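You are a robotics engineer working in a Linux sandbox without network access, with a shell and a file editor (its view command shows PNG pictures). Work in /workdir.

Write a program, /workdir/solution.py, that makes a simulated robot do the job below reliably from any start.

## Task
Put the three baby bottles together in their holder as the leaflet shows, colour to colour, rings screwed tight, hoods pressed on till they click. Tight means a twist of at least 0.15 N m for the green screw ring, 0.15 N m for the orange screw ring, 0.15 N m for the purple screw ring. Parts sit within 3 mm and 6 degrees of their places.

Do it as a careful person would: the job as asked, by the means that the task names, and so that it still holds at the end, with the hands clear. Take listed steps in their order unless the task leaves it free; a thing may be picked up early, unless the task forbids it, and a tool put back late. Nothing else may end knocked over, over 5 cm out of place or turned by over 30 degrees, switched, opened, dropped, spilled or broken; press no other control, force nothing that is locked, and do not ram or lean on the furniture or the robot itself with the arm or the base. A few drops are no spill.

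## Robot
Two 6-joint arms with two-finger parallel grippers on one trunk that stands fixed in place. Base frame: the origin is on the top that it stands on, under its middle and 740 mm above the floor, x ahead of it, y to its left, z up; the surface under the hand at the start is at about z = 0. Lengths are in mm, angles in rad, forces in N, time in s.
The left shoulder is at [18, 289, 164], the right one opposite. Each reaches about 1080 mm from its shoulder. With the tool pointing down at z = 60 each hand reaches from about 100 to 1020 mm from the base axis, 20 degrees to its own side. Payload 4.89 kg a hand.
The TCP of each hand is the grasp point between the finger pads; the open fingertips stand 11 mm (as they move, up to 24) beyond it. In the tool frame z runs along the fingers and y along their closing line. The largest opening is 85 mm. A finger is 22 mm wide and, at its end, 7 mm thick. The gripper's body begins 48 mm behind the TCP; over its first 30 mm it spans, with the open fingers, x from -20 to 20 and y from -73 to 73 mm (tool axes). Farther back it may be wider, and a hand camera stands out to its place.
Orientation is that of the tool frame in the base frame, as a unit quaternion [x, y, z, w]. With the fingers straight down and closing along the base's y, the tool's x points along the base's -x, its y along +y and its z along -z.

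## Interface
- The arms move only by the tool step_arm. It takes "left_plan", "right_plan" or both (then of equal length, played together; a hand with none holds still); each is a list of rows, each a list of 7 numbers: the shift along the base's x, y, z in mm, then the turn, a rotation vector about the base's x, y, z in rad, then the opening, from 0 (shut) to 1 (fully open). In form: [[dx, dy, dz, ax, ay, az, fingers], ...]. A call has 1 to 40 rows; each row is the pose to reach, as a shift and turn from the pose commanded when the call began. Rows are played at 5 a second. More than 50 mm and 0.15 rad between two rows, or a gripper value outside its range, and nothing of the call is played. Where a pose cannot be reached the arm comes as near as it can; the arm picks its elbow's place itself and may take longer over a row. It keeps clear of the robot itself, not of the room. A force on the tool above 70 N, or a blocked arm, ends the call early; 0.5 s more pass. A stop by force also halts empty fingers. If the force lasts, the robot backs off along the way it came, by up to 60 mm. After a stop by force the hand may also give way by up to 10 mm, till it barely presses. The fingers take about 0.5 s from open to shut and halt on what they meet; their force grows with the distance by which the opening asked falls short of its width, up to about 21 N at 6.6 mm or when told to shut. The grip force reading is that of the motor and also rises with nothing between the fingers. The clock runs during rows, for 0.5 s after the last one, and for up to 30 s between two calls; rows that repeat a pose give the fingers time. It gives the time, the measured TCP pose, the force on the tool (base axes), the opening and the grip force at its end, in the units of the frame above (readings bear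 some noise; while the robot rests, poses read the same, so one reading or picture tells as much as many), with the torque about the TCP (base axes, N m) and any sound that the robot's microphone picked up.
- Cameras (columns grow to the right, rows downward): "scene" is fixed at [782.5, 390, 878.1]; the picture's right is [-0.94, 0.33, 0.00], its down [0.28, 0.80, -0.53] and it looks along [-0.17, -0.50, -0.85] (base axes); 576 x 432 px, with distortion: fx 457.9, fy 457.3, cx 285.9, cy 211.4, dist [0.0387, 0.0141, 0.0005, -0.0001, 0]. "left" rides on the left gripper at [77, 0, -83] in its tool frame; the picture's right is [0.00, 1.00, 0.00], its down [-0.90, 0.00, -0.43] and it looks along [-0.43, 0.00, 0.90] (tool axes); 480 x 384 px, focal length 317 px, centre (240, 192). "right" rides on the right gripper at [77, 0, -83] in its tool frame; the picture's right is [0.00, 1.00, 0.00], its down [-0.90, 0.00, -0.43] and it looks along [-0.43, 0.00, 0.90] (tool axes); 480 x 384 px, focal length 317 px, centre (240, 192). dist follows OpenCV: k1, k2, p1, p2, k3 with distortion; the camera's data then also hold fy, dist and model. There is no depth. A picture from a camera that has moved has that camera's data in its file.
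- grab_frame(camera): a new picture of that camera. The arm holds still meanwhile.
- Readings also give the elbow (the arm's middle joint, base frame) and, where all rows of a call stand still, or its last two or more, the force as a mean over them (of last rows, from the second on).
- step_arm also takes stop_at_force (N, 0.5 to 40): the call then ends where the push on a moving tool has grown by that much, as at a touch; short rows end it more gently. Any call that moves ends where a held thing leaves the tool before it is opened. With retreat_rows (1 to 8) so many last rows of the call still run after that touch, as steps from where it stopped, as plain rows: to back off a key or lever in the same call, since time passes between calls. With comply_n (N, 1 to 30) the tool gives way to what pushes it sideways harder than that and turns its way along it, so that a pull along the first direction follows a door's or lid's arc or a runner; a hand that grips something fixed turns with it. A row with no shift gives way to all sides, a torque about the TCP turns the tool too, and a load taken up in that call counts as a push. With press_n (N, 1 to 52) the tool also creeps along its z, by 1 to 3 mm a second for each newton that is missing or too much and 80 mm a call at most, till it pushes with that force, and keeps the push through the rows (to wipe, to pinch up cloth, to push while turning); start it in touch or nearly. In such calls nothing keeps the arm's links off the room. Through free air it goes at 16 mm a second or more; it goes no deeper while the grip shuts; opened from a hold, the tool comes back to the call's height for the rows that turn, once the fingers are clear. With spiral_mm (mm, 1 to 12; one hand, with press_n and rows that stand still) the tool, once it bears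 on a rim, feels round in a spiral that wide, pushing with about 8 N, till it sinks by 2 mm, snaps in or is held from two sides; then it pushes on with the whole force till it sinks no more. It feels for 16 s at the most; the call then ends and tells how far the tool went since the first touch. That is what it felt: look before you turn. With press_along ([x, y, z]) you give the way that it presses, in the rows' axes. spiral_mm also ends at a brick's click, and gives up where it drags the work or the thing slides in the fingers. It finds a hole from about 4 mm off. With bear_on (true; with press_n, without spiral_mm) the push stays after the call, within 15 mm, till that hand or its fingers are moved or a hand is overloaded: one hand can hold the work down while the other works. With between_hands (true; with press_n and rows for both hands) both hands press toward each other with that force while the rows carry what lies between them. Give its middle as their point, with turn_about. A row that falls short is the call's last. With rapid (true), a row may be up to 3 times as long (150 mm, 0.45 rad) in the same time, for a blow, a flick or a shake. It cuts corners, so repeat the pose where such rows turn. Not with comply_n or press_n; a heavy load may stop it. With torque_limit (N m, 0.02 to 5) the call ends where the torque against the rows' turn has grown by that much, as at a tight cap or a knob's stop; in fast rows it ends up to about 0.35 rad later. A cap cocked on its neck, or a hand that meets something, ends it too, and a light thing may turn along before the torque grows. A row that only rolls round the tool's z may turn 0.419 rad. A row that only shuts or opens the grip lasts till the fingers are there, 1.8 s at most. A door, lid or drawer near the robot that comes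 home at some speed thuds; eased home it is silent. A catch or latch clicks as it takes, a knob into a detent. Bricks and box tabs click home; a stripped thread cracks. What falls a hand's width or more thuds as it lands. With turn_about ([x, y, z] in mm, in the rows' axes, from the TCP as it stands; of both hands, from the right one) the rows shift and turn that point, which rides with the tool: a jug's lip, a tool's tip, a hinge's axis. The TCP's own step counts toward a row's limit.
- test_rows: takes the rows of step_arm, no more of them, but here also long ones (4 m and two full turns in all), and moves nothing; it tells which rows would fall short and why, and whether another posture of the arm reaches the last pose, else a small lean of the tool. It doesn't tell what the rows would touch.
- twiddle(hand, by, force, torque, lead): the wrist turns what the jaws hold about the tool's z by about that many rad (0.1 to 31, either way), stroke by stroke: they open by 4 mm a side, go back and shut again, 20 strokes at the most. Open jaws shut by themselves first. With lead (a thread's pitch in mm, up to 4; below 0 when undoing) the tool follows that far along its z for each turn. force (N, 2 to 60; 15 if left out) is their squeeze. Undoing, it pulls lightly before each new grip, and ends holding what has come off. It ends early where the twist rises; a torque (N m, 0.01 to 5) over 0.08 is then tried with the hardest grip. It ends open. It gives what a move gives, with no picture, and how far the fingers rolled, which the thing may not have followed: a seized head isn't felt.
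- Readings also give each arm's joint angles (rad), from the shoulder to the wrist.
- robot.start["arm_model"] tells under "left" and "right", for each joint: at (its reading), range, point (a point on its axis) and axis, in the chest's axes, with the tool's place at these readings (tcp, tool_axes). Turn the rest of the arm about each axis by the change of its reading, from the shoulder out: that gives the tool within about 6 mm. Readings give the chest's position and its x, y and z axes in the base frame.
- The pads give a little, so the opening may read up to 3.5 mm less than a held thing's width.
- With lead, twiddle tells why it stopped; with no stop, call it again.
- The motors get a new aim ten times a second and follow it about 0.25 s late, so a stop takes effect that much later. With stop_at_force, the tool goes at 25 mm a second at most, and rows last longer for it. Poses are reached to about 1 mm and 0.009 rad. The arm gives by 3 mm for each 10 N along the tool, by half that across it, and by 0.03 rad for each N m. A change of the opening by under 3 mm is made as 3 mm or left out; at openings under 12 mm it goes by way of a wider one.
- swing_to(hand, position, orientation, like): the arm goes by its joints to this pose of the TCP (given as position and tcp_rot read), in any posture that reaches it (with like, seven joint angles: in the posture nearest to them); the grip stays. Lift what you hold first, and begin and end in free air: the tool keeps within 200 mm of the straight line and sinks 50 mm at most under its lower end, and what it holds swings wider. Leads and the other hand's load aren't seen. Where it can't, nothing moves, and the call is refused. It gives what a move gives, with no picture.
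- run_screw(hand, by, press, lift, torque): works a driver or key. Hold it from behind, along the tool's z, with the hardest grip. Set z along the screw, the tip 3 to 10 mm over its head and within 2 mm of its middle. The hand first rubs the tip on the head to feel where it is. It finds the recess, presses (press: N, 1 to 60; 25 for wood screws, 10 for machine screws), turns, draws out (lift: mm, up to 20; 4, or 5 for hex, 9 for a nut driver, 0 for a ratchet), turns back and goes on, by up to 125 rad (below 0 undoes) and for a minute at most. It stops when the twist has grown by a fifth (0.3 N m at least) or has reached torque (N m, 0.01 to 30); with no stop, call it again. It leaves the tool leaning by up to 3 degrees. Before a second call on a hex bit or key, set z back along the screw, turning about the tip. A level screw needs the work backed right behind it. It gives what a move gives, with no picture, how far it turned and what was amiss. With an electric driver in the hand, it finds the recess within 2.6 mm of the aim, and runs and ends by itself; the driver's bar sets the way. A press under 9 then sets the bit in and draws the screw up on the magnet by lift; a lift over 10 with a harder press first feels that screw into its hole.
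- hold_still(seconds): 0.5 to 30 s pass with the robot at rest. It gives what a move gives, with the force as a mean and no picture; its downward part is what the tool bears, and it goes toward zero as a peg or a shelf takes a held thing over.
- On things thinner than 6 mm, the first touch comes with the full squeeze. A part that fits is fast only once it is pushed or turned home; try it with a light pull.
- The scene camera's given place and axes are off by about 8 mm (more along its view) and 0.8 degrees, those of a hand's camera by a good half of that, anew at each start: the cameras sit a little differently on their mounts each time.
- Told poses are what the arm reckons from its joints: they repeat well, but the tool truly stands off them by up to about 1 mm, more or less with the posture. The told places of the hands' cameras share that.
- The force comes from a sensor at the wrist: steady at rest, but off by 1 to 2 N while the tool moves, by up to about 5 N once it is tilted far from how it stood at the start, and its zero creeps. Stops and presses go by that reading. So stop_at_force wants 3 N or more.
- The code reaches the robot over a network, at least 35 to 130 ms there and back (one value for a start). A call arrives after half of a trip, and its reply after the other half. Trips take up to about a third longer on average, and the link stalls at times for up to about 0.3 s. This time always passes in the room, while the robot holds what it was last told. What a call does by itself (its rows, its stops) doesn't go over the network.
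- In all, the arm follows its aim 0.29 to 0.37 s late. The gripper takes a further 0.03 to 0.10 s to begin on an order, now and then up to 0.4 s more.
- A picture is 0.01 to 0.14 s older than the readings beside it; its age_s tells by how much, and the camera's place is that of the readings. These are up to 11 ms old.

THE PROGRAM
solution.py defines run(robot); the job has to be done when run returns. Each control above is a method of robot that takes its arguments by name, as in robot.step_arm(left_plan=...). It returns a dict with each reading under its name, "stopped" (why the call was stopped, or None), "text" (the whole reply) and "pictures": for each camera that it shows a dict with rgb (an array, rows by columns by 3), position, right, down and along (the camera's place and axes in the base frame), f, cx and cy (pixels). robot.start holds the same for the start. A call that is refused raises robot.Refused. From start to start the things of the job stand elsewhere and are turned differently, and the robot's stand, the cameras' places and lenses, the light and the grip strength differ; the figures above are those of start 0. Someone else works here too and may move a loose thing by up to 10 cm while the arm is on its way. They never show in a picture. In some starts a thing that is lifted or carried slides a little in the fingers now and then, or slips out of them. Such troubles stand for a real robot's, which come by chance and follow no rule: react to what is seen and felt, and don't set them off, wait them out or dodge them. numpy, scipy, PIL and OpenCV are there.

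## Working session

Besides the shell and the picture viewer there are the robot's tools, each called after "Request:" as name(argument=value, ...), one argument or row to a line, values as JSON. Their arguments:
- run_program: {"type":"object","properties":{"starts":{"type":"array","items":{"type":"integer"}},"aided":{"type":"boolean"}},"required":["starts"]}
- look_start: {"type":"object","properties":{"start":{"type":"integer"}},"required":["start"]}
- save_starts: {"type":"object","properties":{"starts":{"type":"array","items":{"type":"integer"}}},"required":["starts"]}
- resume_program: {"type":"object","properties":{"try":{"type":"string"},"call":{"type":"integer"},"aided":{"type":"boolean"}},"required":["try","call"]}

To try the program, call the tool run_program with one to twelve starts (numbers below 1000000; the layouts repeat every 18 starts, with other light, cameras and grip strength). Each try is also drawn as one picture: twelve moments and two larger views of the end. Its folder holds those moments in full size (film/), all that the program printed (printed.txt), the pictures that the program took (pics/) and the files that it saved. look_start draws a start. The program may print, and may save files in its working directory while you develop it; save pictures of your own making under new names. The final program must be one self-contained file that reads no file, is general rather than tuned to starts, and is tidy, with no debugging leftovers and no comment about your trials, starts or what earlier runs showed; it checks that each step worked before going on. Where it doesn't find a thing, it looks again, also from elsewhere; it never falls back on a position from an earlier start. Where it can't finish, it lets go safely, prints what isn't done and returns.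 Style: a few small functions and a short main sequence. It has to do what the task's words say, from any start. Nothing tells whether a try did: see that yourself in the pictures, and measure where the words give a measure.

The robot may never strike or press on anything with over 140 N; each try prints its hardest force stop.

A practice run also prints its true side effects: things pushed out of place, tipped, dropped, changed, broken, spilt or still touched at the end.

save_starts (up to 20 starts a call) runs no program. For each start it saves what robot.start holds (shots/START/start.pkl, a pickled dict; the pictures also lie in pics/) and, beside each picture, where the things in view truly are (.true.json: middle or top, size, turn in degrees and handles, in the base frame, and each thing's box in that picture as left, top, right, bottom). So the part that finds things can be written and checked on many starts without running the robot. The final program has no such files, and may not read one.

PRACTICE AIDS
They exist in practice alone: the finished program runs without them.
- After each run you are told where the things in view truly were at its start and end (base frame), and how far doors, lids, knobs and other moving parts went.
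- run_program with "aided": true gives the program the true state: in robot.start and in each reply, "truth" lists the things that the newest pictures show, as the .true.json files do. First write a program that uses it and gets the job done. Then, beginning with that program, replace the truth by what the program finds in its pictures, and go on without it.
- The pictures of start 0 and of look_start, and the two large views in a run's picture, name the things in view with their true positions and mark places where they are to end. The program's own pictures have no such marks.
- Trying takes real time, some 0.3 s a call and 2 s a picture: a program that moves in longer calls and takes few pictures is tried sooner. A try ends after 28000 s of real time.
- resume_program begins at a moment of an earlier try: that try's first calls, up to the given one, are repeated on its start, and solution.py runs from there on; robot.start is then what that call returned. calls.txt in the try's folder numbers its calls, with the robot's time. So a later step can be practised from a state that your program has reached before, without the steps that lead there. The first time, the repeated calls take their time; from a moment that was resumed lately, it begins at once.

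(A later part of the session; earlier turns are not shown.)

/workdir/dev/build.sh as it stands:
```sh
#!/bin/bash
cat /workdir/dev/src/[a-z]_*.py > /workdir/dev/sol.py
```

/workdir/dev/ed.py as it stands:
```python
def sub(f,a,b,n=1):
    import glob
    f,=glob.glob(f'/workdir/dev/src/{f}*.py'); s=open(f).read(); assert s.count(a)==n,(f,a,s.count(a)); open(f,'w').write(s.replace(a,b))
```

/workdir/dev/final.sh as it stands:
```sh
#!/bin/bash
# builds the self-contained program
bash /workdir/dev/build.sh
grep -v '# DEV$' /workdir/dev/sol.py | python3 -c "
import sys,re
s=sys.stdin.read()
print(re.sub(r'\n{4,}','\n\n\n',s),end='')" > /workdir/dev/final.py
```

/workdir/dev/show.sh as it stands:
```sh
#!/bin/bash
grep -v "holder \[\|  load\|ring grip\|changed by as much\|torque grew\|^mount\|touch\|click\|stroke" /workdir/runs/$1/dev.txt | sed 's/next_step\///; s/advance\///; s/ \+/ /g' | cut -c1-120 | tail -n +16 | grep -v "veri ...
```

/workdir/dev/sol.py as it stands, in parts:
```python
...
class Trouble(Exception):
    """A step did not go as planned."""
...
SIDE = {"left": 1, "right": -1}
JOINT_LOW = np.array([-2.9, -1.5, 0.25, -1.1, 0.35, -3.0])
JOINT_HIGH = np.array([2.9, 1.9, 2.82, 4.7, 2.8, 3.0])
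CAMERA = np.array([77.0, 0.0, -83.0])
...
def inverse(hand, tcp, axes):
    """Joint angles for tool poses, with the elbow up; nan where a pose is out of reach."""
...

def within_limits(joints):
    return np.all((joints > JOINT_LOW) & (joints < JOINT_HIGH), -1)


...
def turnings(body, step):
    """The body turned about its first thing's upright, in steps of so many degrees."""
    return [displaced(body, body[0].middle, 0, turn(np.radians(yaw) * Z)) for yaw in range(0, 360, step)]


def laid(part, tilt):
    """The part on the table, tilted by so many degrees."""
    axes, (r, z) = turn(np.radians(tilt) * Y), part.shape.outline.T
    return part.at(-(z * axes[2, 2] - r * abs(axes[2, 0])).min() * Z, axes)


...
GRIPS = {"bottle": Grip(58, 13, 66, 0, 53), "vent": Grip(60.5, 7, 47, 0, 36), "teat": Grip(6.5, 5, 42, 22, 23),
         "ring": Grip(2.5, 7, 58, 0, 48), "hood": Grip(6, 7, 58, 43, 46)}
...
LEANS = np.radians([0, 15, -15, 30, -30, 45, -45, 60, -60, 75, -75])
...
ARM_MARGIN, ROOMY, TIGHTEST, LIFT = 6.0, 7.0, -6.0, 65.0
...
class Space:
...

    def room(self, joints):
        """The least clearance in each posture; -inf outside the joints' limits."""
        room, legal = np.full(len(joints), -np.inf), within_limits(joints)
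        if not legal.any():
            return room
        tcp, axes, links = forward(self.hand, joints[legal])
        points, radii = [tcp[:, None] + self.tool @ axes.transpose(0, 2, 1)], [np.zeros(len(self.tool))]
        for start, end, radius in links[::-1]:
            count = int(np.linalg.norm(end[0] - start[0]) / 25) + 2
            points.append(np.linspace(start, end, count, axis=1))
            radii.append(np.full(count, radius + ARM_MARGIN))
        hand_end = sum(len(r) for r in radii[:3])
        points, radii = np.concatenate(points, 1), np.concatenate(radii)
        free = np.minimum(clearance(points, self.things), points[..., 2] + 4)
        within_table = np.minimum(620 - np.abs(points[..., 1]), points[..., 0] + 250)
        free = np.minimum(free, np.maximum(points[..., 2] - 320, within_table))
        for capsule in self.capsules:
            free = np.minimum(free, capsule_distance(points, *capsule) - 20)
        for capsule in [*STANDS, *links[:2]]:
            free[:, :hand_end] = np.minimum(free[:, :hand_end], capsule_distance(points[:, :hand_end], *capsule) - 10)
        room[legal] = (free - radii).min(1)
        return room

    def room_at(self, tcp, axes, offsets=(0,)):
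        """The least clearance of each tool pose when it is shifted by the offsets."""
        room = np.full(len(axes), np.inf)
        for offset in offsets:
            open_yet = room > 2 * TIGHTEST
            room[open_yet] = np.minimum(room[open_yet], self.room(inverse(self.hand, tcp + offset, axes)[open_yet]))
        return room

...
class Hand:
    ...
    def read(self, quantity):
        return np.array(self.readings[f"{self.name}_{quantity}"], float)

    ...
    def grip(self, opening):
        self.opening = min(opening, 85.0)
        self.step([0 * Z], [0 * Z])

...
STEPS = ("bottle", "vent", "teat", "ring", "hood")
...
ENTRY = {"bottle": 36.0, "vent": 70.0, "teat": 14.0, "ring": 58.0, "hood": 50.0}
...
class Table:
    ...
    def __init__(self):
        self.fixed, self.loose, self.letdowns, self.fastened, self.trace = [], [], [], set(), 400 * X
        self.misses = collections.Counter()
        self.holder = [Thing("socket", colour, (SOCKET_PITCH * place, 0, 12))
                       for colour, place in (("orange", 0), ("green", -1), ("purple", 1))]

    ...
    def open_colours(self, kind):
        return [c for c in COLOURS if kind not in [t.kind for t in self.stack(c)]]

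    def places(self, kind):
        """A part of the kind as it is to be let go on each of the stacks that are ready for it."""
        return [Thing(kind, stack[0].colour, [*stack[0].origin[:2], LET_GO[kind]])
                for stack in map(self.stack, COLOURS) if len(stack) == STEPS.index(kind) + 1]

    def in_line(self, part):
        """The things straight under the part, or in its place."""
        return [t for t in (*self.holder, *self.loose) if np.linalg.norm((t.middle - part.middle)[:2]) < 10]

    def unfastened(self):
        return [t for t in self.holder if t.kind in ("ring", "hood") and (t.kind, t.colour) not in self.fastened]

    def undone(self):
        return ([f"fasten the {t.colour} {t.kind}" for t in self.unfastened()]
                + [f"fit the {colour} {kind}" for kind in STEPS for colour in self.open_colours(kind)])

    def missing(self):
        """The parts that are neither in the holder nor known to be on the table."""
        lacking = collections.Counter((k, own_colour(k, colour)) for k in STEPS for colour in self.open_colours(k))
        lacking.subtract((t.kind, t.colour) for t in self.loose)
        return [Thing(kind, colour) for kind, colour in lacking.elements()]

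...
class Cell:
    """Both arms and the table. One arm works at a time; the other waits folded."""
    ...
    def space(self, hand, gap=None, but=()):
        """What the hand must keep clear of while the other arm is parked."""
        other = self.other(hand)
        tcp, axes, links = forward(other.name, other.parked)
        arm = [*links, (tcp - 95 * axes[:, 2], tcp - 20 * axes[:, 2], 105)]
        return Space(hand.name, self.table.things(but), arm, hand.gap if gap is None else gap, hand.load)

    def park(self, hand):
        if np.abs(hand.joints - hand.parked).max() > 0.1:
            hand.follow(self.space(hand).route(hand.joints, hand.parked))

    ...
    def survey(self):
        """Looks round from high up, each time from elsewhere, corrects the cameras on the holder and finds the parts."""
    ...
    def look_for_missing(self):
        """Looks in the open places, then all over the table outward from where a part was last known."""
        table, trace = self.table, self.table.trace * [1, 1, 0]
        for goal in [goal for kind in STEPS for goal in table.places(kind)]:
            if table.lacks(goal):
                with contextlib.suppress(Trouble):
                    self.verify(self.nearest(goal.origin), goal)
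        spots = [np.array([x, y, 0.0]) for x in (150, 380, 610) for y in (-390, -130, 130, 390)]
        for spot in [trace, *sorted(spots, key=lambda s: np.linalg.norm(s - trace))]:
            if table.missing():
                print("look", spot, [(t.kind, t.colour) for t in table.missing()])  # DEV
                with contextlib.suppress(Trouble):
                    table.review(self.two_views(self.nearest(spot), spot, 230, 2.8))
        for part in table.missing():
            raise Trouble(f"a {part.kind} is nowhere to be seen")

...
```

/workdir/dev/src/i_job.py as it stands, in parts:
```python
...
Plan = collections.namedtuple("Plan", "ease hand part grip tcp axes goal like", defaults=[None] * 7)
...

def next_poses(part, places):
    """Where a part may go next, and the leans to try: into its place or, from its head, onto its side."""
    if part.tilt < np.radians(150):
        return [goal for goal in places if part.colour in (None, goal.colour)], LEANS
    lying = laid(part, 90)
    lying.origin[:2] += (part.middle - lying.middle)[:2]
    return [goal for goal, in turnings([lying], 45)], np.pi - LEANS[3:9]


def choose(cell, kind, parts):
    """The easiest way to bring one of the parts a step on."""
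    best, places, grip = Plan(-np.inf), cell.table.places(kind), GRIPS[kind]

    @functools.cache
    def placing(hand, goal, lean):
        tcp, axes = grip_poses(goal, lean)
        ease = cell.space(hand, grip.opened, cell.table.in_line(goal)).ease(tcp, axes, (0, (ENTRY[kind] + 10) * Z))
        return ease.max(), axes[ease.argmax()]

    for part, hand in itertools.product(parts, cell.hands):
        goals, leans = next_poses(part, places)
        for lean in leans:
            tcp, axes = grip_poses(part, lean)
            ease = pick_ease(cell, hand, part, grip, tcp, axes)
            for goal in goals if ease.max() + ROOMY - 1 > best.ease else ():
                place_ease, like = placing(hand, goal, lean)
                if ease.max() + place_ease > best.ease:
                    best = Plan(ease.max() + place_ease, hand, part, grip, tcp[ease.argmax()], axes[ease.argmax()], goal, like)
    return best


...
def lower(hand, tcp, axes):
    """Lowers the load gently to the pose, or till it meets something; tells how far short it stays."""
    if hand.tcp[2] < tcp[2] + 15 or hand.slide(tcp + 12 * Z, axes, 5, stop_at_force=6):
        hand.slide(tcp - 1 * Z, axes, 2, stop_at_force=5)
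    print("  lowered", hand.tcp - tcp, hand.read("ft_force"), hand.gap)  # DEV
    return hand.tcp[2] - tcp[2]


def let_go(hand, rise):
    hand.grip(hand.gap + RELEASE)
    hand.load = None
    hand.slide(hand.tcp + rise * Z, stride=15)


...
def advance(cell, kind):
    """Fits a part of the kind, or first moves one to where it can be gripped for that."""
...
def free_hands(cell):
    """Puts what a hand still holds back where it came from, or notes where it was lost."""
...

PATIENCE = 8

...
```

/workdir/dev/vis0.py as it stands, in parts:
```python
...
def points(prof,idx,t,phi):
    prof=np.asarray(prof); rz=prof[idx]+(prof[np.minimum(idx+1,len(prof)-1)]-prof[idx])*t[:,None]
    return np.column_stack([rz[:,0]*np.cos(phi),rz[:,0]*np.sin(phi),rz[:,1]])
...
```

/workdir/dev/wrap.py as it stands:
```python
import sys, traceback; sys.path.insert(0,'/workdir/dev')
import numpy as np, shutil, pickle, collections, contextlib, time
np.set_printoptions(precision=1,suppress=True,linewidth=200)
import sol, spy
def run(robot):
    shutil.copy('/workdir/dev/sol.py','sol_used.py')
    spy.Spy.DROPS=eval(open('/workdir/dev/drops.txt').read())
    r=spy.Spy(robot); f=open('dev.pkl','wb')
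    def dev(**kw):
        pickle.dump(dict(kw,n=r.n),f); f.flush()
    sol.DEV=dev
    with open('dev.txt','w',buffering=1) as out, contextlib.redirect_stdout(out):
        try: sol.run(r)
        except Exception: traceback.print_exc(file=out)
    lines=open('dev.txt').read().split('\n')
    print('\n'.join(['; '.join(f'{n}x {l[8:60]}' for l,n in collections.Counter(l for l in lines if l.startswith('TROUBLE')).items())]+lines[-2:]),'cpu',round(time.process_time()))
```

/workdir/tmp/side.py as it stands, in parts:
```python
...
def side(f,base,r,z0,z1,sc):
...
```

```bash
cd /workdir; bash dev/show.sh 026_start16 | grep -v "^look" | head -150
```

```text
plan bottle green left [231.7 349.2 55. ] [ 0. 15.] 11.7
 gripped 53.1 43.2
 [68] fit/place/go/follow/step: FORCED DROP []
TROUBLE FORCED DROP
 verify bottle [-1.9 1.1 -3. ] 2.3 0.34 0.21
 found bottle green [259.9 13. 27. ] 90.0 0.8
plan bottle orange right [528.4 -94.8 55. ] [0. 0.] 11.3
 gripped 53.6 42.7
 lowered [-0.1 0.3 0.2] [ 0.4 -1.1 2.7] 53.6
 verify bottle [-1.1 0.1 2.1] 0.1 0.69 0.89
plan bottle purple left [574. -9.4 55. ] [0. 0.] 10.9
 gripped 53.6 42.9
 lowered [ 0.1 -0.5 0.3] [0. 0. 3.1] 53.6
 verify bottle [-0.5 -0.8 2.1] 0.2 0.7 0.64
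plan bottle green left [259.9 13. 27. ] [90. 45.] 8.6
 gripped 53.9 42.8
 lowered [-0.3 0.1 21.9] [ 0. 0.3 -0.8] 53.9
 lowered [-0.5 0. 1.3] [0.3 0.2 0.8] 53.9
 verify bottle [-0. 1.8 1.9] 0.1 0.71 0.94
plan vent purple left [321.2 271.1 11.8] [79. 8.] 7.3
 gripped 36.8 42.4
 [168] fit/place/go/follow/step: FORCED DROP []
TROUBLE FORCED DROP
 found vent None [429.1 120.2 11.8] 79.0 0.62
plan vent purple left [429.1 120.2 11.8] [79. 34.] 9.5
 gripped 37.1 42.2
 lowered [ 0.3 0.4 -0.7] [0.4 0.1 3.2] 37.1
 verify vent [ 0.5 -3.1 2.5] 3.8 0.89 0.99
plan vent orange left [165.2 294.2 11.8] [79. 15.] 6.3
 gripped 37.1 43.3
 lowered [-0.2 0.5 -1.3] [ 0.6 -2. 1.4] 37.1
 verify vent [ 0.9 -0.5 1.8] 3.4 0.89 0.97
plan vent green left [269.9 240.7 11.8] [79. 15.] 6.1
 gripped 36.8 42.1
 lowered [-0. 0.3 -1.2] [ 1.1 -1.9 1.2] 36.8
 verify vent [ 2.3 -0.2 2. ] 2.7 0.89 0.99
plan teat purple left [109.4 71.1 22. ] [ 0. 15.] 11.4
 gripped 23.5 5.3
 [268] fit/place/go/follow/step: FORCED DROP []
TROUBLE FORCED DROP
 found teat None [263. 167. 22.] 0.0 0.63
plan teat purple left [263. 167. 22.] [0. 0.] 11.8
 gripped 23.5 5.2
 [300] fit/place/go/follow/step: FORCED DROP []
TROUBLE FORCED DROP
 found teat None [276.5 157.6 22. ] 0.0 0.62
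plan teat purple left [276.5 157.6 22. ] [0. 0.] 11.7
 gripped 23.5 4.7
 lowered [ 0.4 0.2 -0.2] [-0.1 -0.3 0.3] 24.1
 verify teat [-0.2 0.7 1.5] 0.7 0.55 0.8
plan teat orange left [ 588. -152.9 22. ] [0. 0.] 10.7
 gripped 24.4 5.0
 [352] fit/pick/slide/step: stopped in row 5 (left hand): the held thing left the tool []
TROUBLE the teat has slipped
 found teat None [ 585.1 -154.5 22. ] 0.0 0.57
plan teat orange left [653.4 -81.3 22. ] [0. 0.] 10.7
 gripped 23.5 4.2
 lowered [ 0.3 0.2 -0.5] [-0.4 -1. 0.9] 23.5
 verify teat [-0.2 2. 0.7] 2.1 0.58 0.9
plan teat green left [ 588.4 -155.3 22. ] [0. 0.] 10.6
 gripped 24.1 5.0
 lowered [ 0.1 0.2 -0.2] [-0.3 -1.2 1.4] 24.1
 verify teat [-4.4 2.6 -2.2] 4.2 0.29 0.76
plan ring purple left [197.1 90.7 11. ] [0. 0.] 11.7
 gripped 47.6 42.7
 [424] fit/place/go/follow/step: FORCED DROP []
TROUBLE FORCED DROP
 found ring purple [345. 59.5 11. ] 0.0 0.83
plan ring orange left [191.4 219. 11. ] [ 0. 15.] 11.6
 gripped 48.7 42.7
 [444] fit/pick/slide/step: FORCED DROP []
TROUBLE the ring has slipped
 found ring orange [188.6 199.3 11. ] 0.0 0.82
plan ring green left [318.7 179.8 11. ] [0. 0.] 11.6
 gripped 48.7 42.6
 [465] fit/place/go/follow/step: FORCED DROP []
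TROUBLE FORCED DROP
 found ring green [206. -62.7 11. ] 0.0 0.83
plan ring green right [206. -62.7 11. ] [ 0. 15.] 11.6
 gripped 48.7 42.2
 lowered [0.4 0.5 0.4] [-1.6 -0.3 0. ] 48.7
 verify ring [-1.7 -1. 1.3] 0.7 0.87 0.96
plan ring orange left [188.6 199.3 11. ] [ 0. 15.] 11.6
 gripped 48.4 43.0
 lowered [ 0.2 0.4 11.2] [0.1 0.1 0.4] 48.4
 pushed [0.5 0.1 9.6] [ 0.6 1.1 12.1] 48.4
 lowered [ 0.3 -0.3 0.3] [ 0.3 -0.3 1.9] 48.4
 verify ring [1.2 1.3 1.2] 0.7 0.87 0.9
plan ring purple left [345.1 59.9 11. ] [ 0. 45.] 9.1
 gripped 48.7 42.5
 lowered [ 0.2 0. 11.5] [ 0.9 -0.2 0.3] 48.7
 lowered [-0.4 -0.2 10.6] [ 0.4 -0.8 0.6] 48.7
 pushed [-0.2 2.1 3. ] [ 0.6 -0.7 2.8] 48.7
 lowered [ 0.2 -0.3 3. ] [ 0.9 -0.5 0.8] 48.7
 pushed [-0.1 -1.6 0.6] [-1.5 1.3 11.7] 48.4
 verify ring [-4.7 1.5 1.8] 0.6 0.86 0.97
plan hood orange left [142.4 154.5 23. ] [0. 0.] 11.9
 gripped 46.4 11.6
 [644] fit/place/go/follow/step: FORCED DROP []
TROUBLE FORCED DROP
 verify hood [ 1. 1.2 -18.1] 9.9 0.69 0.26
 found hood orange [285.4 10.1 24.7] 90.0 0.66
plan hood purple left [ 75.7 186.5 23. ] [ 0. 15.] 11.6
 gripped 46.1 12.0
 [665] fit/place/go/follow/step: FORCED DROP []
TROUBLE FORCED DROP
Stopped, as FORCED DROP. Not done: fit the green hood, fit the orange hood, fit the purple hood.
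```

```bash
cd /workdir; cp -r dev/src tmp/src_027; cat > tmp/e1.py <<'EOF'
import sys; sys.path.insert(0,'/workdir/dev')
from ed import sub
sub('b','''JOINT_LOW = np.array([-2.9, -1.5, 0.25, -1.1, 0.35, -3.0])
JOINT_HIGH = np.array([2.9, 1.9, 2.82, 4.7, 2.8, 3.0])''','''JOINT_LOW = np.array([-2.95, -1.55, 0.2, -1.14, 0.3, -3.04])
JOINT_HIGH = np.array([2.95, 1.94, 2.85, 4.75, 2.85, 3.04])''')
sub('b','''def within_limits(joints):
    return np.all((joints > JOINT_LOW) & (joints < JOINT_HIGH), -1)''','''def within_limits(joints, spare=0.0):
    return np.all((joints > JOINT_LOW + spare) & (joints < JOINT_HIGH - spare), -1)''')
sub('e','''    def room(self, joints):
        """The least clearance in each posture; -inf outside the joints' limits."""
        room, legal = np.full(len(joints), -np.inf), within_limits(joints)''','''    def room(self, joints, spare=0.0):
        """The least clearance in each posture; -inf where a joint has less than `spare` left of its range."""
        room, legal = np.full(len(joints), -np.inf), within_limits(joints, spare)''')
sub('e','''            room[open_yet] = np.minimum(room[open_yet], self.room(inverse(self.hand, tcp + offset, axes)[open_yet]))''',
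'''            joints = inverse(self.hand, tcp + offset, axes)[open_yet]
            room[open_yet] = np.minimum(room[open_yet], self.room(joints, spare=0.05))''')
# turn-over grips close on whatever width is there
sub('i','''def next_poses(part, places):
    """Where a part may go next, and the leans to try: into its place or, from its head, onto its side."""
    if part.tilt < np.radians(150):
        return [goal for goal in places if part.colour in (None, goal.colour)], LEANS
    lying = laid(part, 90)
    lying.origin[:2] += (part.middle - lying.middle)[:2]
    return [goal for goal, in turnings([lying], 45)], np.pi - LEANS[3:9]
''','''def next_poses(part, places):
    """Where a part may go next, with the grip and the leans to try: into its place or, from its head, onto its side."""
    if part.tilt < np.radians(150):
        return [goal for goal in places if part.colour in (None, goal.colour)], GRIPS[part.kind], LEANS
    lying = laid(part, 90)
    lying.origin[:2] += (part.middle - lying.middle)[:2]
    return [goal for goal, in turnings([lying], 45)], GRIPS[part.kind]._replace(width=None), np.pi - LEANS[3:9]
''')
sub('i','''    best, places, grip = Plan(-np.inf), cell.table.places(kind), GRIPS[kind]
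''','''    best, places = Plan(-np.inf), cell.table.places(kind)
''')
sub('i','''        ease = cell.space(hand, grip.opened, cell.table.in_line(goal)).ease(tcp, axes, (0, (ENTRY[kind] + 10) * Z))
''','''        space = cell.space(hand, GRIPS[kind].opened, cell.table.in_line(goal))
        ease = space.ease(tcp, axes, (0, (ENTRY[kind] + 10) * Z))
''')
sub('i','goals, leans = next_poses(part, places)','goals, grip, leans = next_poses(part, places)')
# main sequence
s=open('/workdir/dev/src/i_job.py').read()
s=s[:s.index('PATIENCE = 8')]+'''PATIENCE = 6


def next_step(cell):
    """Does the first thing that is still to be done, in the leaflet's order."""
    table = cell.table
    if not cell.surveyed:
        return cell.survey()
    for part in table.unfastened():
        return (screw if part.kind == "ring" else click)(cell, part)
    kind = next(kind for kind in STEPS if table.open_colours(kind))
    table.unseen = min(table.unseen, len(table.missing()))
    if len(table.missing()) > table.unseen or all(t.kind != kind for t in table.loose):
        return cell.look_for_missing()
    return advance(cell, kind)


def stand_down(cell):
    """Folds both arms away; a load that cannot be put back is set straight down first."""
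    with contextlib.suppress(Trouble):
        free_hands(cell)
    for hand in cell.hands:
        with contextlib.suppress(Trouble):
            if hand.load:
                lower(hand, hand.tcp * [1, 1, 0], hand.axes)
                let_go(hand, LIFT)
            cell.park(hand)


def DEV(**kw): pass  # DEV


def run(robot):
    cell, troubles = Cell(robot), collections.Counter()
    while cell.table.undone() and max(troubles.values(), default=0) < PATIENCE:
        try:
            free_hands(cell)
            next_step(cell)
        except Trouble as trouble:
            print("TROUBLE", trouble)  # DEV
            troubles[str(trouble), len(cell.table.undone())] += 1
    stand_down(cell)
    if cell.table.undone():
        reason, _ = max(troubles, key=troubles.get)
        print(f"Stopped, as {reason}. Not done: {', '.join(cell.table.undone())}.")
    else:
        print("All three bottles are put together.")
'''
open('/workdir/dev/src/i_job.py','w').write(s)
sub('g','''        self.misses = collections.Counter()
''','''        self.misses, self.unseen = collections.Counter(), 0
''')
sub('h','''        for part in table.missing():
            raise Trouble(f"a {part.kind} is nowhere to be seen")''','''        table.unseen = len(table.missing())
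        if table.unseen:
            raise Trouble(f"a {table.missing()[0].kind} is nowhere to be seen")''')
EOF
python3 tmp/e1.py && bash dev/final.sh && python3 -c "
import sys; sys.path.insert(0,'dev'); import sol, final"; grep -n "table" start0/pics/000_scene.true.json | head; ls shots | head -30; cat shots/0/pics/000_scene.true.json 2>/dev/null | head -c 1500
```

```text
0
1
10
11
12
13
14
15
16
17
2
3
4
5
6
7
8
9
{"time_s": 0.0, "things": [{"name": "bottle holder", "centre": [511.0, -39.0, 19.0], "size": [250.0, 104.0, 38.0], "yaw": -6.0, "tilt": 0, "foot_top_z": [0.0, 38.0], "box": [276, 198, 390, 258]}, {"name": "green banded bottle", "centre": [655.0, 236.0, 55.0], "size": [54.0, 54.0, 110.0], "yaw": -91.0, "tilt": 0, "foot_top_z": [0.0, 110.0], "box": [303, 347, 337, 391]}, {"name": "vent tube", "centre": [664.0, 137.0, 11.0], "size": [37.0, 37.0, 74.0], "yaw": 46.0, "tilt": 79, "foot_top_z": [-18.0, 41.0], "box": [285, 307, 314, 345]}, {"name": "rubber teat", "centre": [664.0, -360.0, 22.0], "size": [37.0, 37.0, 44.0], "yaw": -154.0, "tilt": 0, "foot_top_z": [0.0, 44.0], "box": [222, 125, 236, 143]}, {"name": "orange banded bottle", "centre": [558.0, -289.0, 55.0], "size": [54.0, 54.0, 110.0], "yaw": -163.0, "tilt": 0, "foot_top_z": [0.0, 110.0], "box": [266, 110, 291, 156]}, {"name": "vent tube", "centre": [601.0, 102.0, 11.0], "size": [37.0, 37.0, 74.0], "yaw": 47.0, "tilt": 79, "foot_top_z": [-18.0, 41.0], "box": [309, 283, 338, 318]}, {"name": "rubber teat", "centre": [600.0, -395.0, 22.0], "size": [37.0, 37.0, 44.0], "yaw": 178.0, "tilt": 0, "foot_top_z": [0.0, 44.0], "box": [243, 109, 258, 126]}, {"name": "purple banded bottle", "centre": [648.0, -242.0, 55.0], "size": [54.0, 54.0, 110.0], "yaw": 57.0, "tilt": 0, "foot_top_z": [0.0, 110.0], "box": [234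, 135, 260, 181]}, {"name": "vent tube", "centre": [575.0, 243.0, 11.0], "size": [37.0, 37.0, 74.0], "yaw": -124.0, "tilt": grep: start0/pics/000_scene.true.json: No such file or directory
```

```bash
cd /workdir; python3 - <<'EOF'
import sys; sys.path.insert(0,'/workdir/dev')
from ed import sub
sub('d','(points[..., 0] > 0) & (points[..., 0] < 760)','(points[..., 0] > -120) & (points[..., 0] < 760)')
EOF
bash dev/final.sh; cp dev/wrap.py solution.py; cat dev/drops.txt
```

```text
{}
```

Request:
run_program(
  starts=[38,39,40,41,42,43],
)

```text
start 38: the program ran to its end; ended at 1114 s after 561 calls; force stops 0; side effects: none; picture: runs/028_start38/film.png
truly, at the start (base frame, mm): bottle holder middle [540.0, -88.0, 19.0], turned -171.0 degrees; green banded bottle middle [674.0, 239.0, 55.0], turned -164.0 degrees; vent tube middle [671.0, 123.0, 11.0], turned 26.0 degrees; rubber teat middle [665.0, -325.0, 22.0], turned 163.0 degrees; orange banded bottle middle [558.0, -293.0, 55.0], turned 171.0 degrees; vent tube middle [604.0, 130.0, 11.0], turned 139.0 degrees; rubber teat middle [584.0, -366.0, 22.0], turned -172.0 degrees; purple banded bottle middle [667.0, -423.0, 55.0], turned -9.0 degrees; vent tube middle [582.0, 257.0, 11.0], turned -127.0 degrees; rubber teat middle [400.0, 143.0, 22.0], turned -44.0 degrees; green screw ring middle [540.0, 110.0, 11.0], turned -180.0 degrees; green bottle hood middle [495.0, 230.0, 23.0], turned 90.0 degrees; orange screw ring middle [540.0, 170.0, 11.0], turned -180.0 degrees; orange bottle hood middle [426.0, 43.0, 23.0], turned -75.0 degrees; purple screw ring middle [475.0, 110.0, 11.0], turned -180.0 degrees; purple bottle hood middle [431.0, 238.0, 23.0], turned -88.0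 degrees
truly, at the end (base frame, mm): bottle holder middle [539.0, -89.0, 19.0], turned -171.0 degrees; green banded bottle middle [623.0, -81.0, 67.0], turned 132.0 degrees; orange banded bottle middle [539.0, -93.0, 67.0], turned 153.0 degrees; purple banded bottle middle [457.0, -106.0, 67.0], turned 18.0 degrees; green screw ring middle [623.0, -81.0, 122.0], turned -108.0 degrees; green bottle hood middle [623.0, -81.0, 150.0], turned 69.0 degrees; orange screw ring middle [539.0, -93.0, 122.0], turned -85.0 degrees; orange bottle hood middle [539.0, -93.0, 150.0], turned -88.0 degrees; purple screw ring middle [457.0, -106.0, 122.0], turned -134.0 degrees; purple bottle hood middle [457.0, -106.0, 150.0], turned -123.0 degrees
1x the ring does not go into its place
All three bottles are put together.
 cpu 165

start 39: the program ran to its end; ended at 999 s after 516 calls; force stops 0; side effects: none; picture: runs/028_start39/film.png
truly, at the start (base frame, mm): bottle holder middle [522.0, -32.0, 19.0], turned -162.0 degrees; green banded bottle middle [661.0, 228.0, 55.0], turned -166.0 degrees; vent tube middle [663.0, 119.0, 11.0], turned 35.0 degrees; rubber teat middle [644.0, -344.0, 22.0], turned 176.0 degrees; orange banded bottle middle [536.0, -436.0, 55.0], turned 96.0 degrees; vent tube middle [613.0, 137.0, 11.0], turned 141.0 degrees; rubber teat middle [547.0, -335.0, 22.0], turned 169.0 degrees; purple banded bottle middle [667.0, -439.0, 55.0], turned -42.0 degrees; vent tube middle [573.0, 243.0, 11.0], turned -129.0 degrees; rubber teat middle [410.0, 97.0, 22.0], turned 5.0 degrees; green screw ring middle [544.0, 105.0, 11.0], turned 176.0 degrees; green bottle hood middle [495.0, 230.0, 23.0], turned 90.0 degrees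; orange screw ring middle [540.0, 170.0, 11.0], turned 90.0 degrees; orange bottle hood middle [475.0, 170.0, 23.0], turned 90.0 degrees; purple screw ring middle [475.0, 110.0, 11.0], turned -180.0 degrees; purple bottle hood middle [435.0, 230.0, 23.0], turned -90.0 degrees
truly, at the end (base frame, mm): bottle holder middle [521.0, -33.0, 19.0], turned -162.0 degrees; green banded bottle middle [602.0, -11.0, 67.0], turned 99.0 degrees; orange banded bottle middle [522.0, -36.0, 67.0], turned 97.0 degrees; purple banded bottle middle [443.0, -62.0, 67.0], turned -38.0 degrees; green screw ring middle [602.0, -11.0, 122.0], turned -136.0 degrees; green bottle hood middle [602.0, -11.0, 150.0], turned 69.0 degrees; orange screw ring middle [522.0, -36.0, 122.0], turned -174.0 degrees; orange bottle hood middle [522.0, -36.0, 150.0], turned 37.0 degrees; purple screw ring middle [443.0, -62.0, 122.0], turned -74.0 degrees; purple bottle hood middle [443.0, -62.0, 150.0], turned -118.0 degrees

All three bottles are put together.
 cpu 156

start 40: the program ran to its end; ended at 943 s after 496 calls; force stops 0; side effects: none; picture: runs/028_start40/film.png
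truly, at the start (base frame, mm): bottle holder middle [558.0, -78.0, 19.0], turned -144.0 degrees; green banded bottle middle [651.0, 244.0, 55.0], turned -177.0 degrees; vent tube middle [676.0, 100.0, 11.0], turned 41.0 degrees; rubber teat middle [658.0, -339.0, 22.0], turned 174.0 degrees; orange banded bottle middle [551.0, -432.0, 55.0], turned -40.0 degrees; vent tube middle [612.0, 117.0, 11.0], turned 43.0 degrees; rubber teat middle [565.0, -344.0, 22.0], turned -163.0 degrees; purple banded bottle middle [637.0, -269.0, 55.0], turned -175.0 degrees; vent tube middle [573.0, 243.0, 11.0], turned -129.0 degrees; rubber teat middle [390.0, 110.0, 22.0], turned 149.0 degrees; green screw ring middle [540.0, 110.0, 11.0], turned -180.0 degrees; green bottle hood middle [495.0, 230.0, 23.0], turned 90.0 degrees; orange screw ring middle [540.0, 170.0, 11.0], turned 90.0 degrees; orange bottle hood middle [475.0, 170.0, 23.0], turned 90.0 degrees; purple screw ring middle [475.0, 110.0, 11.0], turned 90.0 degrees; purple bottle hood middle [435.0, 230.0, 23.0], turned -90.0 degrees
truly, at the end (base frame, mm): bottle holder middle [558.0, -79.0, 19.0], turned -144.0 degrees; green banded bottle middle [630.0, -33.0, 67.0], turned 126.0 degrees; orange banded bottle middle [562.0, -82.0, 67.0], turned -71.0 degrees; purple banded bottle middle [493.0, -131.0, 67.0], turned 135.0 degrees; green screw ring middle [630.0, -33.0, 122.0], turned -108.0 degrees; green bottle hood middle [630.0, -33.0, 150.0], turned 40.0 degrees; orange screw ring middle [562.0, -82.0, 122.0], turned 156.0 degrees; orange bottle hood middle [562.0, -82.0, 150.0], turned 80.0 degrees; purple screw ring middle [493.0, -131.0, 122.0], turned 122.0 degrees; purple bottle hood middle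 [493.0, -131.0, 150.0], turned -118.0 degrees

All three bottles are put together.
 cpu 158

start 41: the program ran to its end; ended at 1142 s after 558 calls; force stops 1, the hardest at 70 N; side effects: none; picture: runs/028_start41/film.png
truly, at the start (base frame, mm): bottle holder middle [510.0, -125.0, 19.0], turned 177.0 degrees; green banded bottle middle [643.0, 50.0, 55.0], turned 55.0 degrees; vent tube middle [667.0, 137.0, 11.0], turned 39.0 degrees; rubber teat middle [641.0, -347.0, 22.0], turned 171.0 degrees; orange banded bottle middle [663.0, -430.0, 55.0], turned -23.0 degrees; vent tube middle [613.0, 137.0, 11.0], turned 141.0 degrees; rubber teat middle [559.0, -339.0, 22.0], turned -175.0 degrees; purple banded bottle middle [652.0, -241.0, 55.0], turned -2.0 degrees; vent tube middle [581.0, 219.0, 11.0], turned -129.0 degrees; rubber teat middle [376.0, 126.0, 22.0], turned -94.0 degrees; green screw ring middle [544.0, 113.0, 11.0], turned -174.0 degrees; green bottle hood middle [495.0, 230.0, 23.0], turned 90.0 degrees; orange screw ring middle [679.0, 228.0, 11.0], turned -84.0 degrees; orange bottle hood middle [439.0, 141.0, 23.0], turned 84.0 degrees; purple screw ring middle [465.0, 64.0, 11.0], turned 72.0 degrees; purple bottle hood middle [435.0, 230.0, 23.0], turned 0.0 degrees
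truly, at the end (base frame, mm): bottle holder middle [511.0, -125.0, 19.0], turned 177.0 degrees; green banded bottle middle [595.0, -135.0, 67.0], turned -4.0 degrees; orange banded bottle middle [511.0, -130.0, 67.0], turned 71.0 degrees; purple banded bottle middle [427.0, -125.0, 67.0], turned -85.0 degrees; green screw ring middle [595.0, -135.0, 122.0], turned -112.0 degrees; green bottle hood middle [595.0, -135.0, 150.0], turned 62.0 degrees; orange screw ring middle [511.0, -130.0, 122.0], turned -30.0 degrees; orange bottle hood middle [511.0, -130.0, 150.0], turned 69.0 degrees; purple screw ring middle [427.0, -125.0, 122.0], turned 98.0 degrees; purple bottle hood middle [427.0, -125.0, 150.0], turned -14.0 degrees
1x a bottle lies awkwardly; 1x a teat lies awkwardly
All three bottles are put together.
 cpu 167

start 42: the program ran to its end; ended at 1017 s after 494 calls; force stops 0; side effects: none; picture: runs/028_start42/film.png
truly, at the start (base frame, mm): bottle holder middle [528.0, -137.0, 19.0], turned 88.0 degrees; green banded bottle middle [661.0, 234.0, 55.0], turned 171.0 degrees; vent tube middle [673.0, 81.0, 11.0], turned 50.0 degrees; rubber teat middle [678.0, -366.0, 22.0], turned -173.0 degrees; orange banded bottle middle [655.0, -270.0, 55.0], turned 100.0 degrees; vent tube middle [614.0, 132.0, 11.0], turned 142.0 degrees; rubber teat middle [599.0, -343.0, 22.0], turned -172.0 degrees; purple banded bottle middle [577.0, -436.0, 55.0], turned -73.0 degrees; vent tube middle [578.0, 259.0, 11.0], turned -133.0 degrees; rubber teat middle [383.0, 168.0, 22.0], turned 90.0 degrees; green screw ring middle [540.0, 90.0, 11.0], turned 171.0 degrees; green bottle hood middle [495.0, 230.0, 23.0], turned 90.0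 degrees; orange screw ring middle [540.0, 170.0, 11.0], turned 90.0 degrees; orange bottle hood middle [475.0, 170.0, 23.0], turned 90.0 degrees; purple screw ring middle [442.0, 51.0, 11.0], turned -159.0 degrees; purple bottle hood middle [435.0, 230.0, 23.0], turned 0.0 degrees
truly, at the end (base frame, mm): bottle holder middle [529.0, -137.0, 19.0], turned 87.0 degrees; green banded bottle middle [522.0, -221.0, 67.0], turned 58.0 degrees; orange banded bottle middle [526.0, -138.0, 67.0], turned 45.0 degrees; purple banded bottle middle [529.0, -53.0, 67.0], turned -28.0 degrees; green screw ring middle [522.0, -221.0, 122.0], turned -160.0 degrees; green bottle hood middle [522.0, -221.0, 150.0], turned 55.0 degrees; orange screw ring middle [526.0, -138.0, 122.0], turned 121.0 degrees; orange bottle hood middle [526.0, -138.0, 150.0], turned 27.0 degrees; purple screw ring middle [529.0, -53.0, 122.0], turned -98.0 degrees; purple bottle hood middle [529.0, -53.0, 150.0], turned -21.0 degrees

All three bottles are put together.
 cpu 147

start 43: the program ran to its end; ended at 1505 s after 692 calls; force stops 0; side effects: daycare green vent on the floor; picture: runs/028_start43/film.png
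truly, at the start (base frame, mm): bottle holder middle [542.0, -114.0, 19.0], turned 86.0 degrees; green banded bottle middle [673.0, 44.0, 55.0], turned 128.0 degrees; vent tube middle [668.0, 191.0, 11.0], turned 45.0 degrees; rubber teat middle [651.0, -376.0, 22.0], turned -172.0 degrees; orange banded bottle middle [565.0, -290.0, 55.0], turned 176.0 degrees; vent tube middle [615.0, 140.0, 11.0], turned 139.0 degrees; rubber teat middle [563.0, -370.0, 22.0], turned 164.0 degrees; purple banded bottle middle [678.0, -260.0, 55.0], turned -177.0 degrees; vent tube middle [595.0, 243.0, 11.0], turned 154.0 degrees; rubber teat middle [413.0, 168.0, 22.0], turned -173.0 degrees; green screw ring middle [544.0, 98.0, 11.0], turned 168.0 degrees; green bottle hood middle [503.0, 255.0, 23.0], turned 93.0 degrees; orange screw ring middle [540.0, 170.0, 11.0], turned -180.0 degrees; orange bottle hood middle [475.0, 170.0, 23.0], turned 90.0 degrees; purple screw ring middle [475.0, 110.0, 11.0], turned 90.0 degrees; purple bottle hood middle [435.0, 230.0, 23.0], turned -90.0 degrees
truly, at the end (base frame, mm): bottle holder middle [542.0, -115.0, 19.0], turned 86.0 degrees; green banded bottle middle [532.0, -199.0, 67.0], turned 130.0 degrees; vent tube middle [511.0, -101.0, -729.0], turned 100.0 degrees; rubber teat middle [651.0, -376.0, 22.0], turned -172.0 degrees; orange banded bottle middle [538.0, -115.0, 67.0], turned -159.0 degrees; vent tube middle [544.0, -32.0, 89.0], turned -15.0 degrees; rubber teat middle [563.0, -370.0, 22.0], turned 164.0 degrees; purple banded bottle middle [544.0, -32.0, 67.0], turned -143.0 degrees; vent tube middle [538.0, -115.0, 89.0], turned -66.0 degrees; rubber teat middle [413.0, 168.0, 22.0], turned -173.0 degrees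; green screw ring middle [544.0, 98.0, 11.0], turned 168.0 degrees; green bottle hood middle [503.0, 255.0, 23.0], turned 93.0 degrees; orange screw ring middle [540.0, 170.0, 11.0], turned -180.0 degrees; orange bottle hood middle [475.0, 170.0, 23.0], turned 90.0 degrees; purple screw ring middle [475.0, 110.0, 11.0], turned 90.0 degrees; purple bottle hood middle [435.0, 230.0, 23.0], turned -90.0 degrees
1x the vent has slipped; 1x things at the vent are not as they were; 6x a vent is nowhere to be seen
Stopped, as a vent is nowhere to be seen. Not done: fit the green vent, fit the green teat, fit the orange teat, fit the purple teat, fit the green ring, fit the orange ring, fit the purple ring, fit the green hood, fit the orange hood, fit the purple hood.
 cpu 141
```

```bash
cd /workdir; bash dev/show.sh 028_start43 | grep -v "^look" | head -60; echo ------; bash dev/show.sh 028_start41 | head -90
```

```text
plan bottle orange right [ 565.4 -290.3 55. ] [0. 0.] 11.2
 gripped 53.9 20.2
 lowered [ 0.4 -0.5 0.1] [ 0.6 -0.3 0. ] 53.9
 verify bottle [-0.4 -1.1 2.4] 0.2 0.7 0.91
plan bottle purple right [ 680. -259.2 55. ] [0. 0.] 10.8
 gripped 53.5 20.1
 lowered [0.1 0. 0.1] [0.8 0.6 3.8] 53.5
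 verify bottle [-0. -1.3 2.3] 0.2 0.75 0.75
plan bottle green right [673.1 44.8 55. ] [0. 0.] 10.6
 gripped 53.2 20.7
 lowered [ 0. -0. -0.1] [ 0.1 -0.3 0.3] 53.2
 verify bottle [-0.5 -0.6 2.6] 0.1 0.75 0.96
plan vent purple left [615.9 140.8 11.8] [79. 34.] 8.7
 gripped 36.0 21.2
 lowered [ 0.5 -0.8 -0.7] [ 1.2 -0.9 0.8] 36.0
 verify vent [ 0.3 -3. 0.6] 3.5 0.87 0.99
plan vent orange left [668.3 191.7 11.8] [79. 34.] 8.5
 gripped 36.0 20.7
 [155] fit/pick/slide/step: stopped in row 5 (left hand): the held thing left the tool []
TROUBLE the vent has slipped
 [156] free_hands/set_down/go/follow/step: ['heard: thud']
 [157] free_hands/set_down/lower/slide/step: ['heard: thud']
 lowered [ 0.1 -0.1 -1.2] [ 1.4 -0.4 1.7] 0.0
 gone vent None [667.5 192.1 11.8] 0.01
 found vent None [ 456.7 -161.3 11.8] 79.0 0.46
plan vent orange left [594.5 243.7 11.8] [79. 4.] 7.2
 gripped 36.0 20.8
 lowered [ 0.4 -0.5 0.8] [ 2.1 -0.9 2.7] 36.0
 verify vent [1.3 0.2 1.4] 3.5 0.88 0.96
plan vent green right [ 456.7 -161.3 11.8] [79. 22.] 3.0
 gone vent None [ 456.7 -161.3 11.8] 0.03
TROUBLE things at the vent are not as they were
 gone teat None [413.6 168.4 22. ] 0.21
 found teat None [411.8 167.7 22. ] 0.0 0.39
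TROUBLE a vent is nowhere to be seen
TROUBLE a vent is nowhere to be seen
TROUBLE a vent is nowhere to be seen
TROUBLE a vent is nowhere to be seen
TROUBLE a vent is nowhere to be seen
TROUBLE a vent is nowhere to be seen
Stopped, as a vent is nowhere to be seen. Not done: fit the green vent, fit the green teat, fit the orange teat, fit the
------
 found teat None [377.2 125.1 22. ] 0.0 0.54
plan bottle green left [643.6 48.4 55. ] [0. 0.] 10.3
 gripped 53.2 36.3
 lowered [ 0.2 0. -0.1] [-0.4 0.6 4. ] 53.2
 verify bottle [-0.3 0.1 2.3] 0.2 0.75 0.81
plan bottle purple left [ 652.2 -240.6 55. ] [ 0. 15.] 9.8
 gripped 53.7 36.9
 lowered [ 0.4 -0.1 -0.1] [-0.8 0. 2.6] 53.7
 verify bottle [-0.8 0.5 2.3] 0.2 0.7 0.62
plan bottle orange right [ 663.5 -432. 55. ] [ 0. 15.] pinch 70 [600. 0. 55.] -4.3
 gripped 53.2 36.4
 lowered [ 0.4 0.9 -0.2] [-1. -0.1 2.2] 53.2
TROUBLE a bottle lies awkwardly
plan bottle orange right [600.1 1.9 55. ] [ 0. 15.] 10.6
 gripped 53.2 36.7
 lowered [ 0.3 -0.3 0.2] [-1.2 -0.1 2.6] 53.2
 verify bottle [0.1 0.5 1.2] 0.1 0.69 0.64
plan vent purple left [580.2 220.3 11.8] [79. 19.] 8.5
 gripped 36.1 36.9
 lowered [ 0.3 -0.2 -0.6] [-0.3 -0.6 2.5] 36.1
 verify vent [ 0.6 -1.1 2.1] 3.0 0.86 0.97
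plan vent orange left [666.7 138.6 11.8] [79. 39.] -0.5
 gripped 36.7 36.3
 lowered [ 0.1 -0. -1.1] [-1.4 -0.2 1.6] 36.3
 verify vent [-0.4 -1.9 1.6] 3.1 0.87 0.98
plan vent green left [613.8 136.6 11.8] [79. 34.] 8.5
 gripped 36.1 36.6
 lowered [ 0.3 -0.2 -0.4] [-1.1 0.7 4.2] 36.1
 verify vent [ 0.9 -0. 2.1] 2.0 0.88 0.98
plan teat purple left [374.1 127.9 22. ] [0. 0.] 11.2
 gripped 23.1 4.2
 lowered [-0. 0.3 -0.6] [-0.6 0.4 4.1] 23.1
 verify teat [-0.5 -0.3 0.8] 2.3 0.52 0.8
plan teat orange left [ 558.5 -338.1 22. ] [ 0. 15.] 9.7
 gripped 23.1 4.3
 lowered [-0.2 -0.1 -0.3] [0.4 0.1 2.9] 23.1
 verify teat [-0.9 -1.3 1. ] 2.1 0.5 0.86
plan teat None right [ 642.4 -348.7 22. ] [ 0. 15.] pinch 36 [600. -0. 22.] -5.5
 gripped 23.5 4.0
 lowered [-0.2 -0.1 0.2] [0.5 1.3 2.4] 23.5
TROUBLE a teat lies awkwardly
plan teat green left [599.5 0.6 22. ] [0. 0.] 10.3
 gripped 23.1 4.2
 lowered [ 0.5 0.2 -0.1] [-0.1 0. 2.1] 23.1
 verify teat [-0.8 -1. 1.4] 4.2 0.54 0.87
plan ring purple right [464.1 65.8 11. ] [0. 0.] 11.2
 gripped 48.4 36.3
 lowered [-0.1 0.2 -0.1] [0.8 0. 2.9] 48.4
 verify ring [-0.1 0.7 1.3] 0.2 0.89 0.98
plan ring green left [544.1 113.8 11. ] [0. 0.] 10.6
 gripped 48.8 36.3
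 lowered [-0.1 -0.4 10.6] [ 0.6 -0.4 0. ] 48.8
 pushed [ 0.7 -0.3 -0.3] [-2.4 1.8 11.8] 48.8
 verify ring [-0.6 -0.2 1.3] 0.8 0.9 0.97
plan ring orange left [680.7 227.5 11. ] [0. 0.] 10.6
 gripped 47.5 36.8
 lowered [0.2 0.4 0. ] [-0.1 1. 3.6] 47.5
 verify ring [-1.1 0.2 0.8] 0.9 0.89 0.9
plan hood purple left [436.7 229.1 23. ] [0. 0.] 11.2
 gripped 46.4 10.5
 lowered [0. 0.1 0.3] [0.9 0.3 3.6] 48.8
 verify hood [-0.4 0.2 2.5] 0.1 0.76 1.0
plan hood orange left [439.6 139.2 23. ] [0. 0.] 11.0
 gripped 46.0 12.0
 lowered [ 0.2 -0.2 0.3] [-0.2 0.5 4. ] 48.8
 verify hood [-0.4 -0.3 1.9] 0.3 0.73 0.97
plan hood green left [496.9 229.1 23. ] [0. 0.] 10.8
 gripped 46.0 9.6
 lowered [0. 0.4 0.3] [0.5 1.2 5.6] 48.4
 verify hood [-0.7 0.1 2. ] 0.3 0.82 0.99
All three bottles are put together.
```

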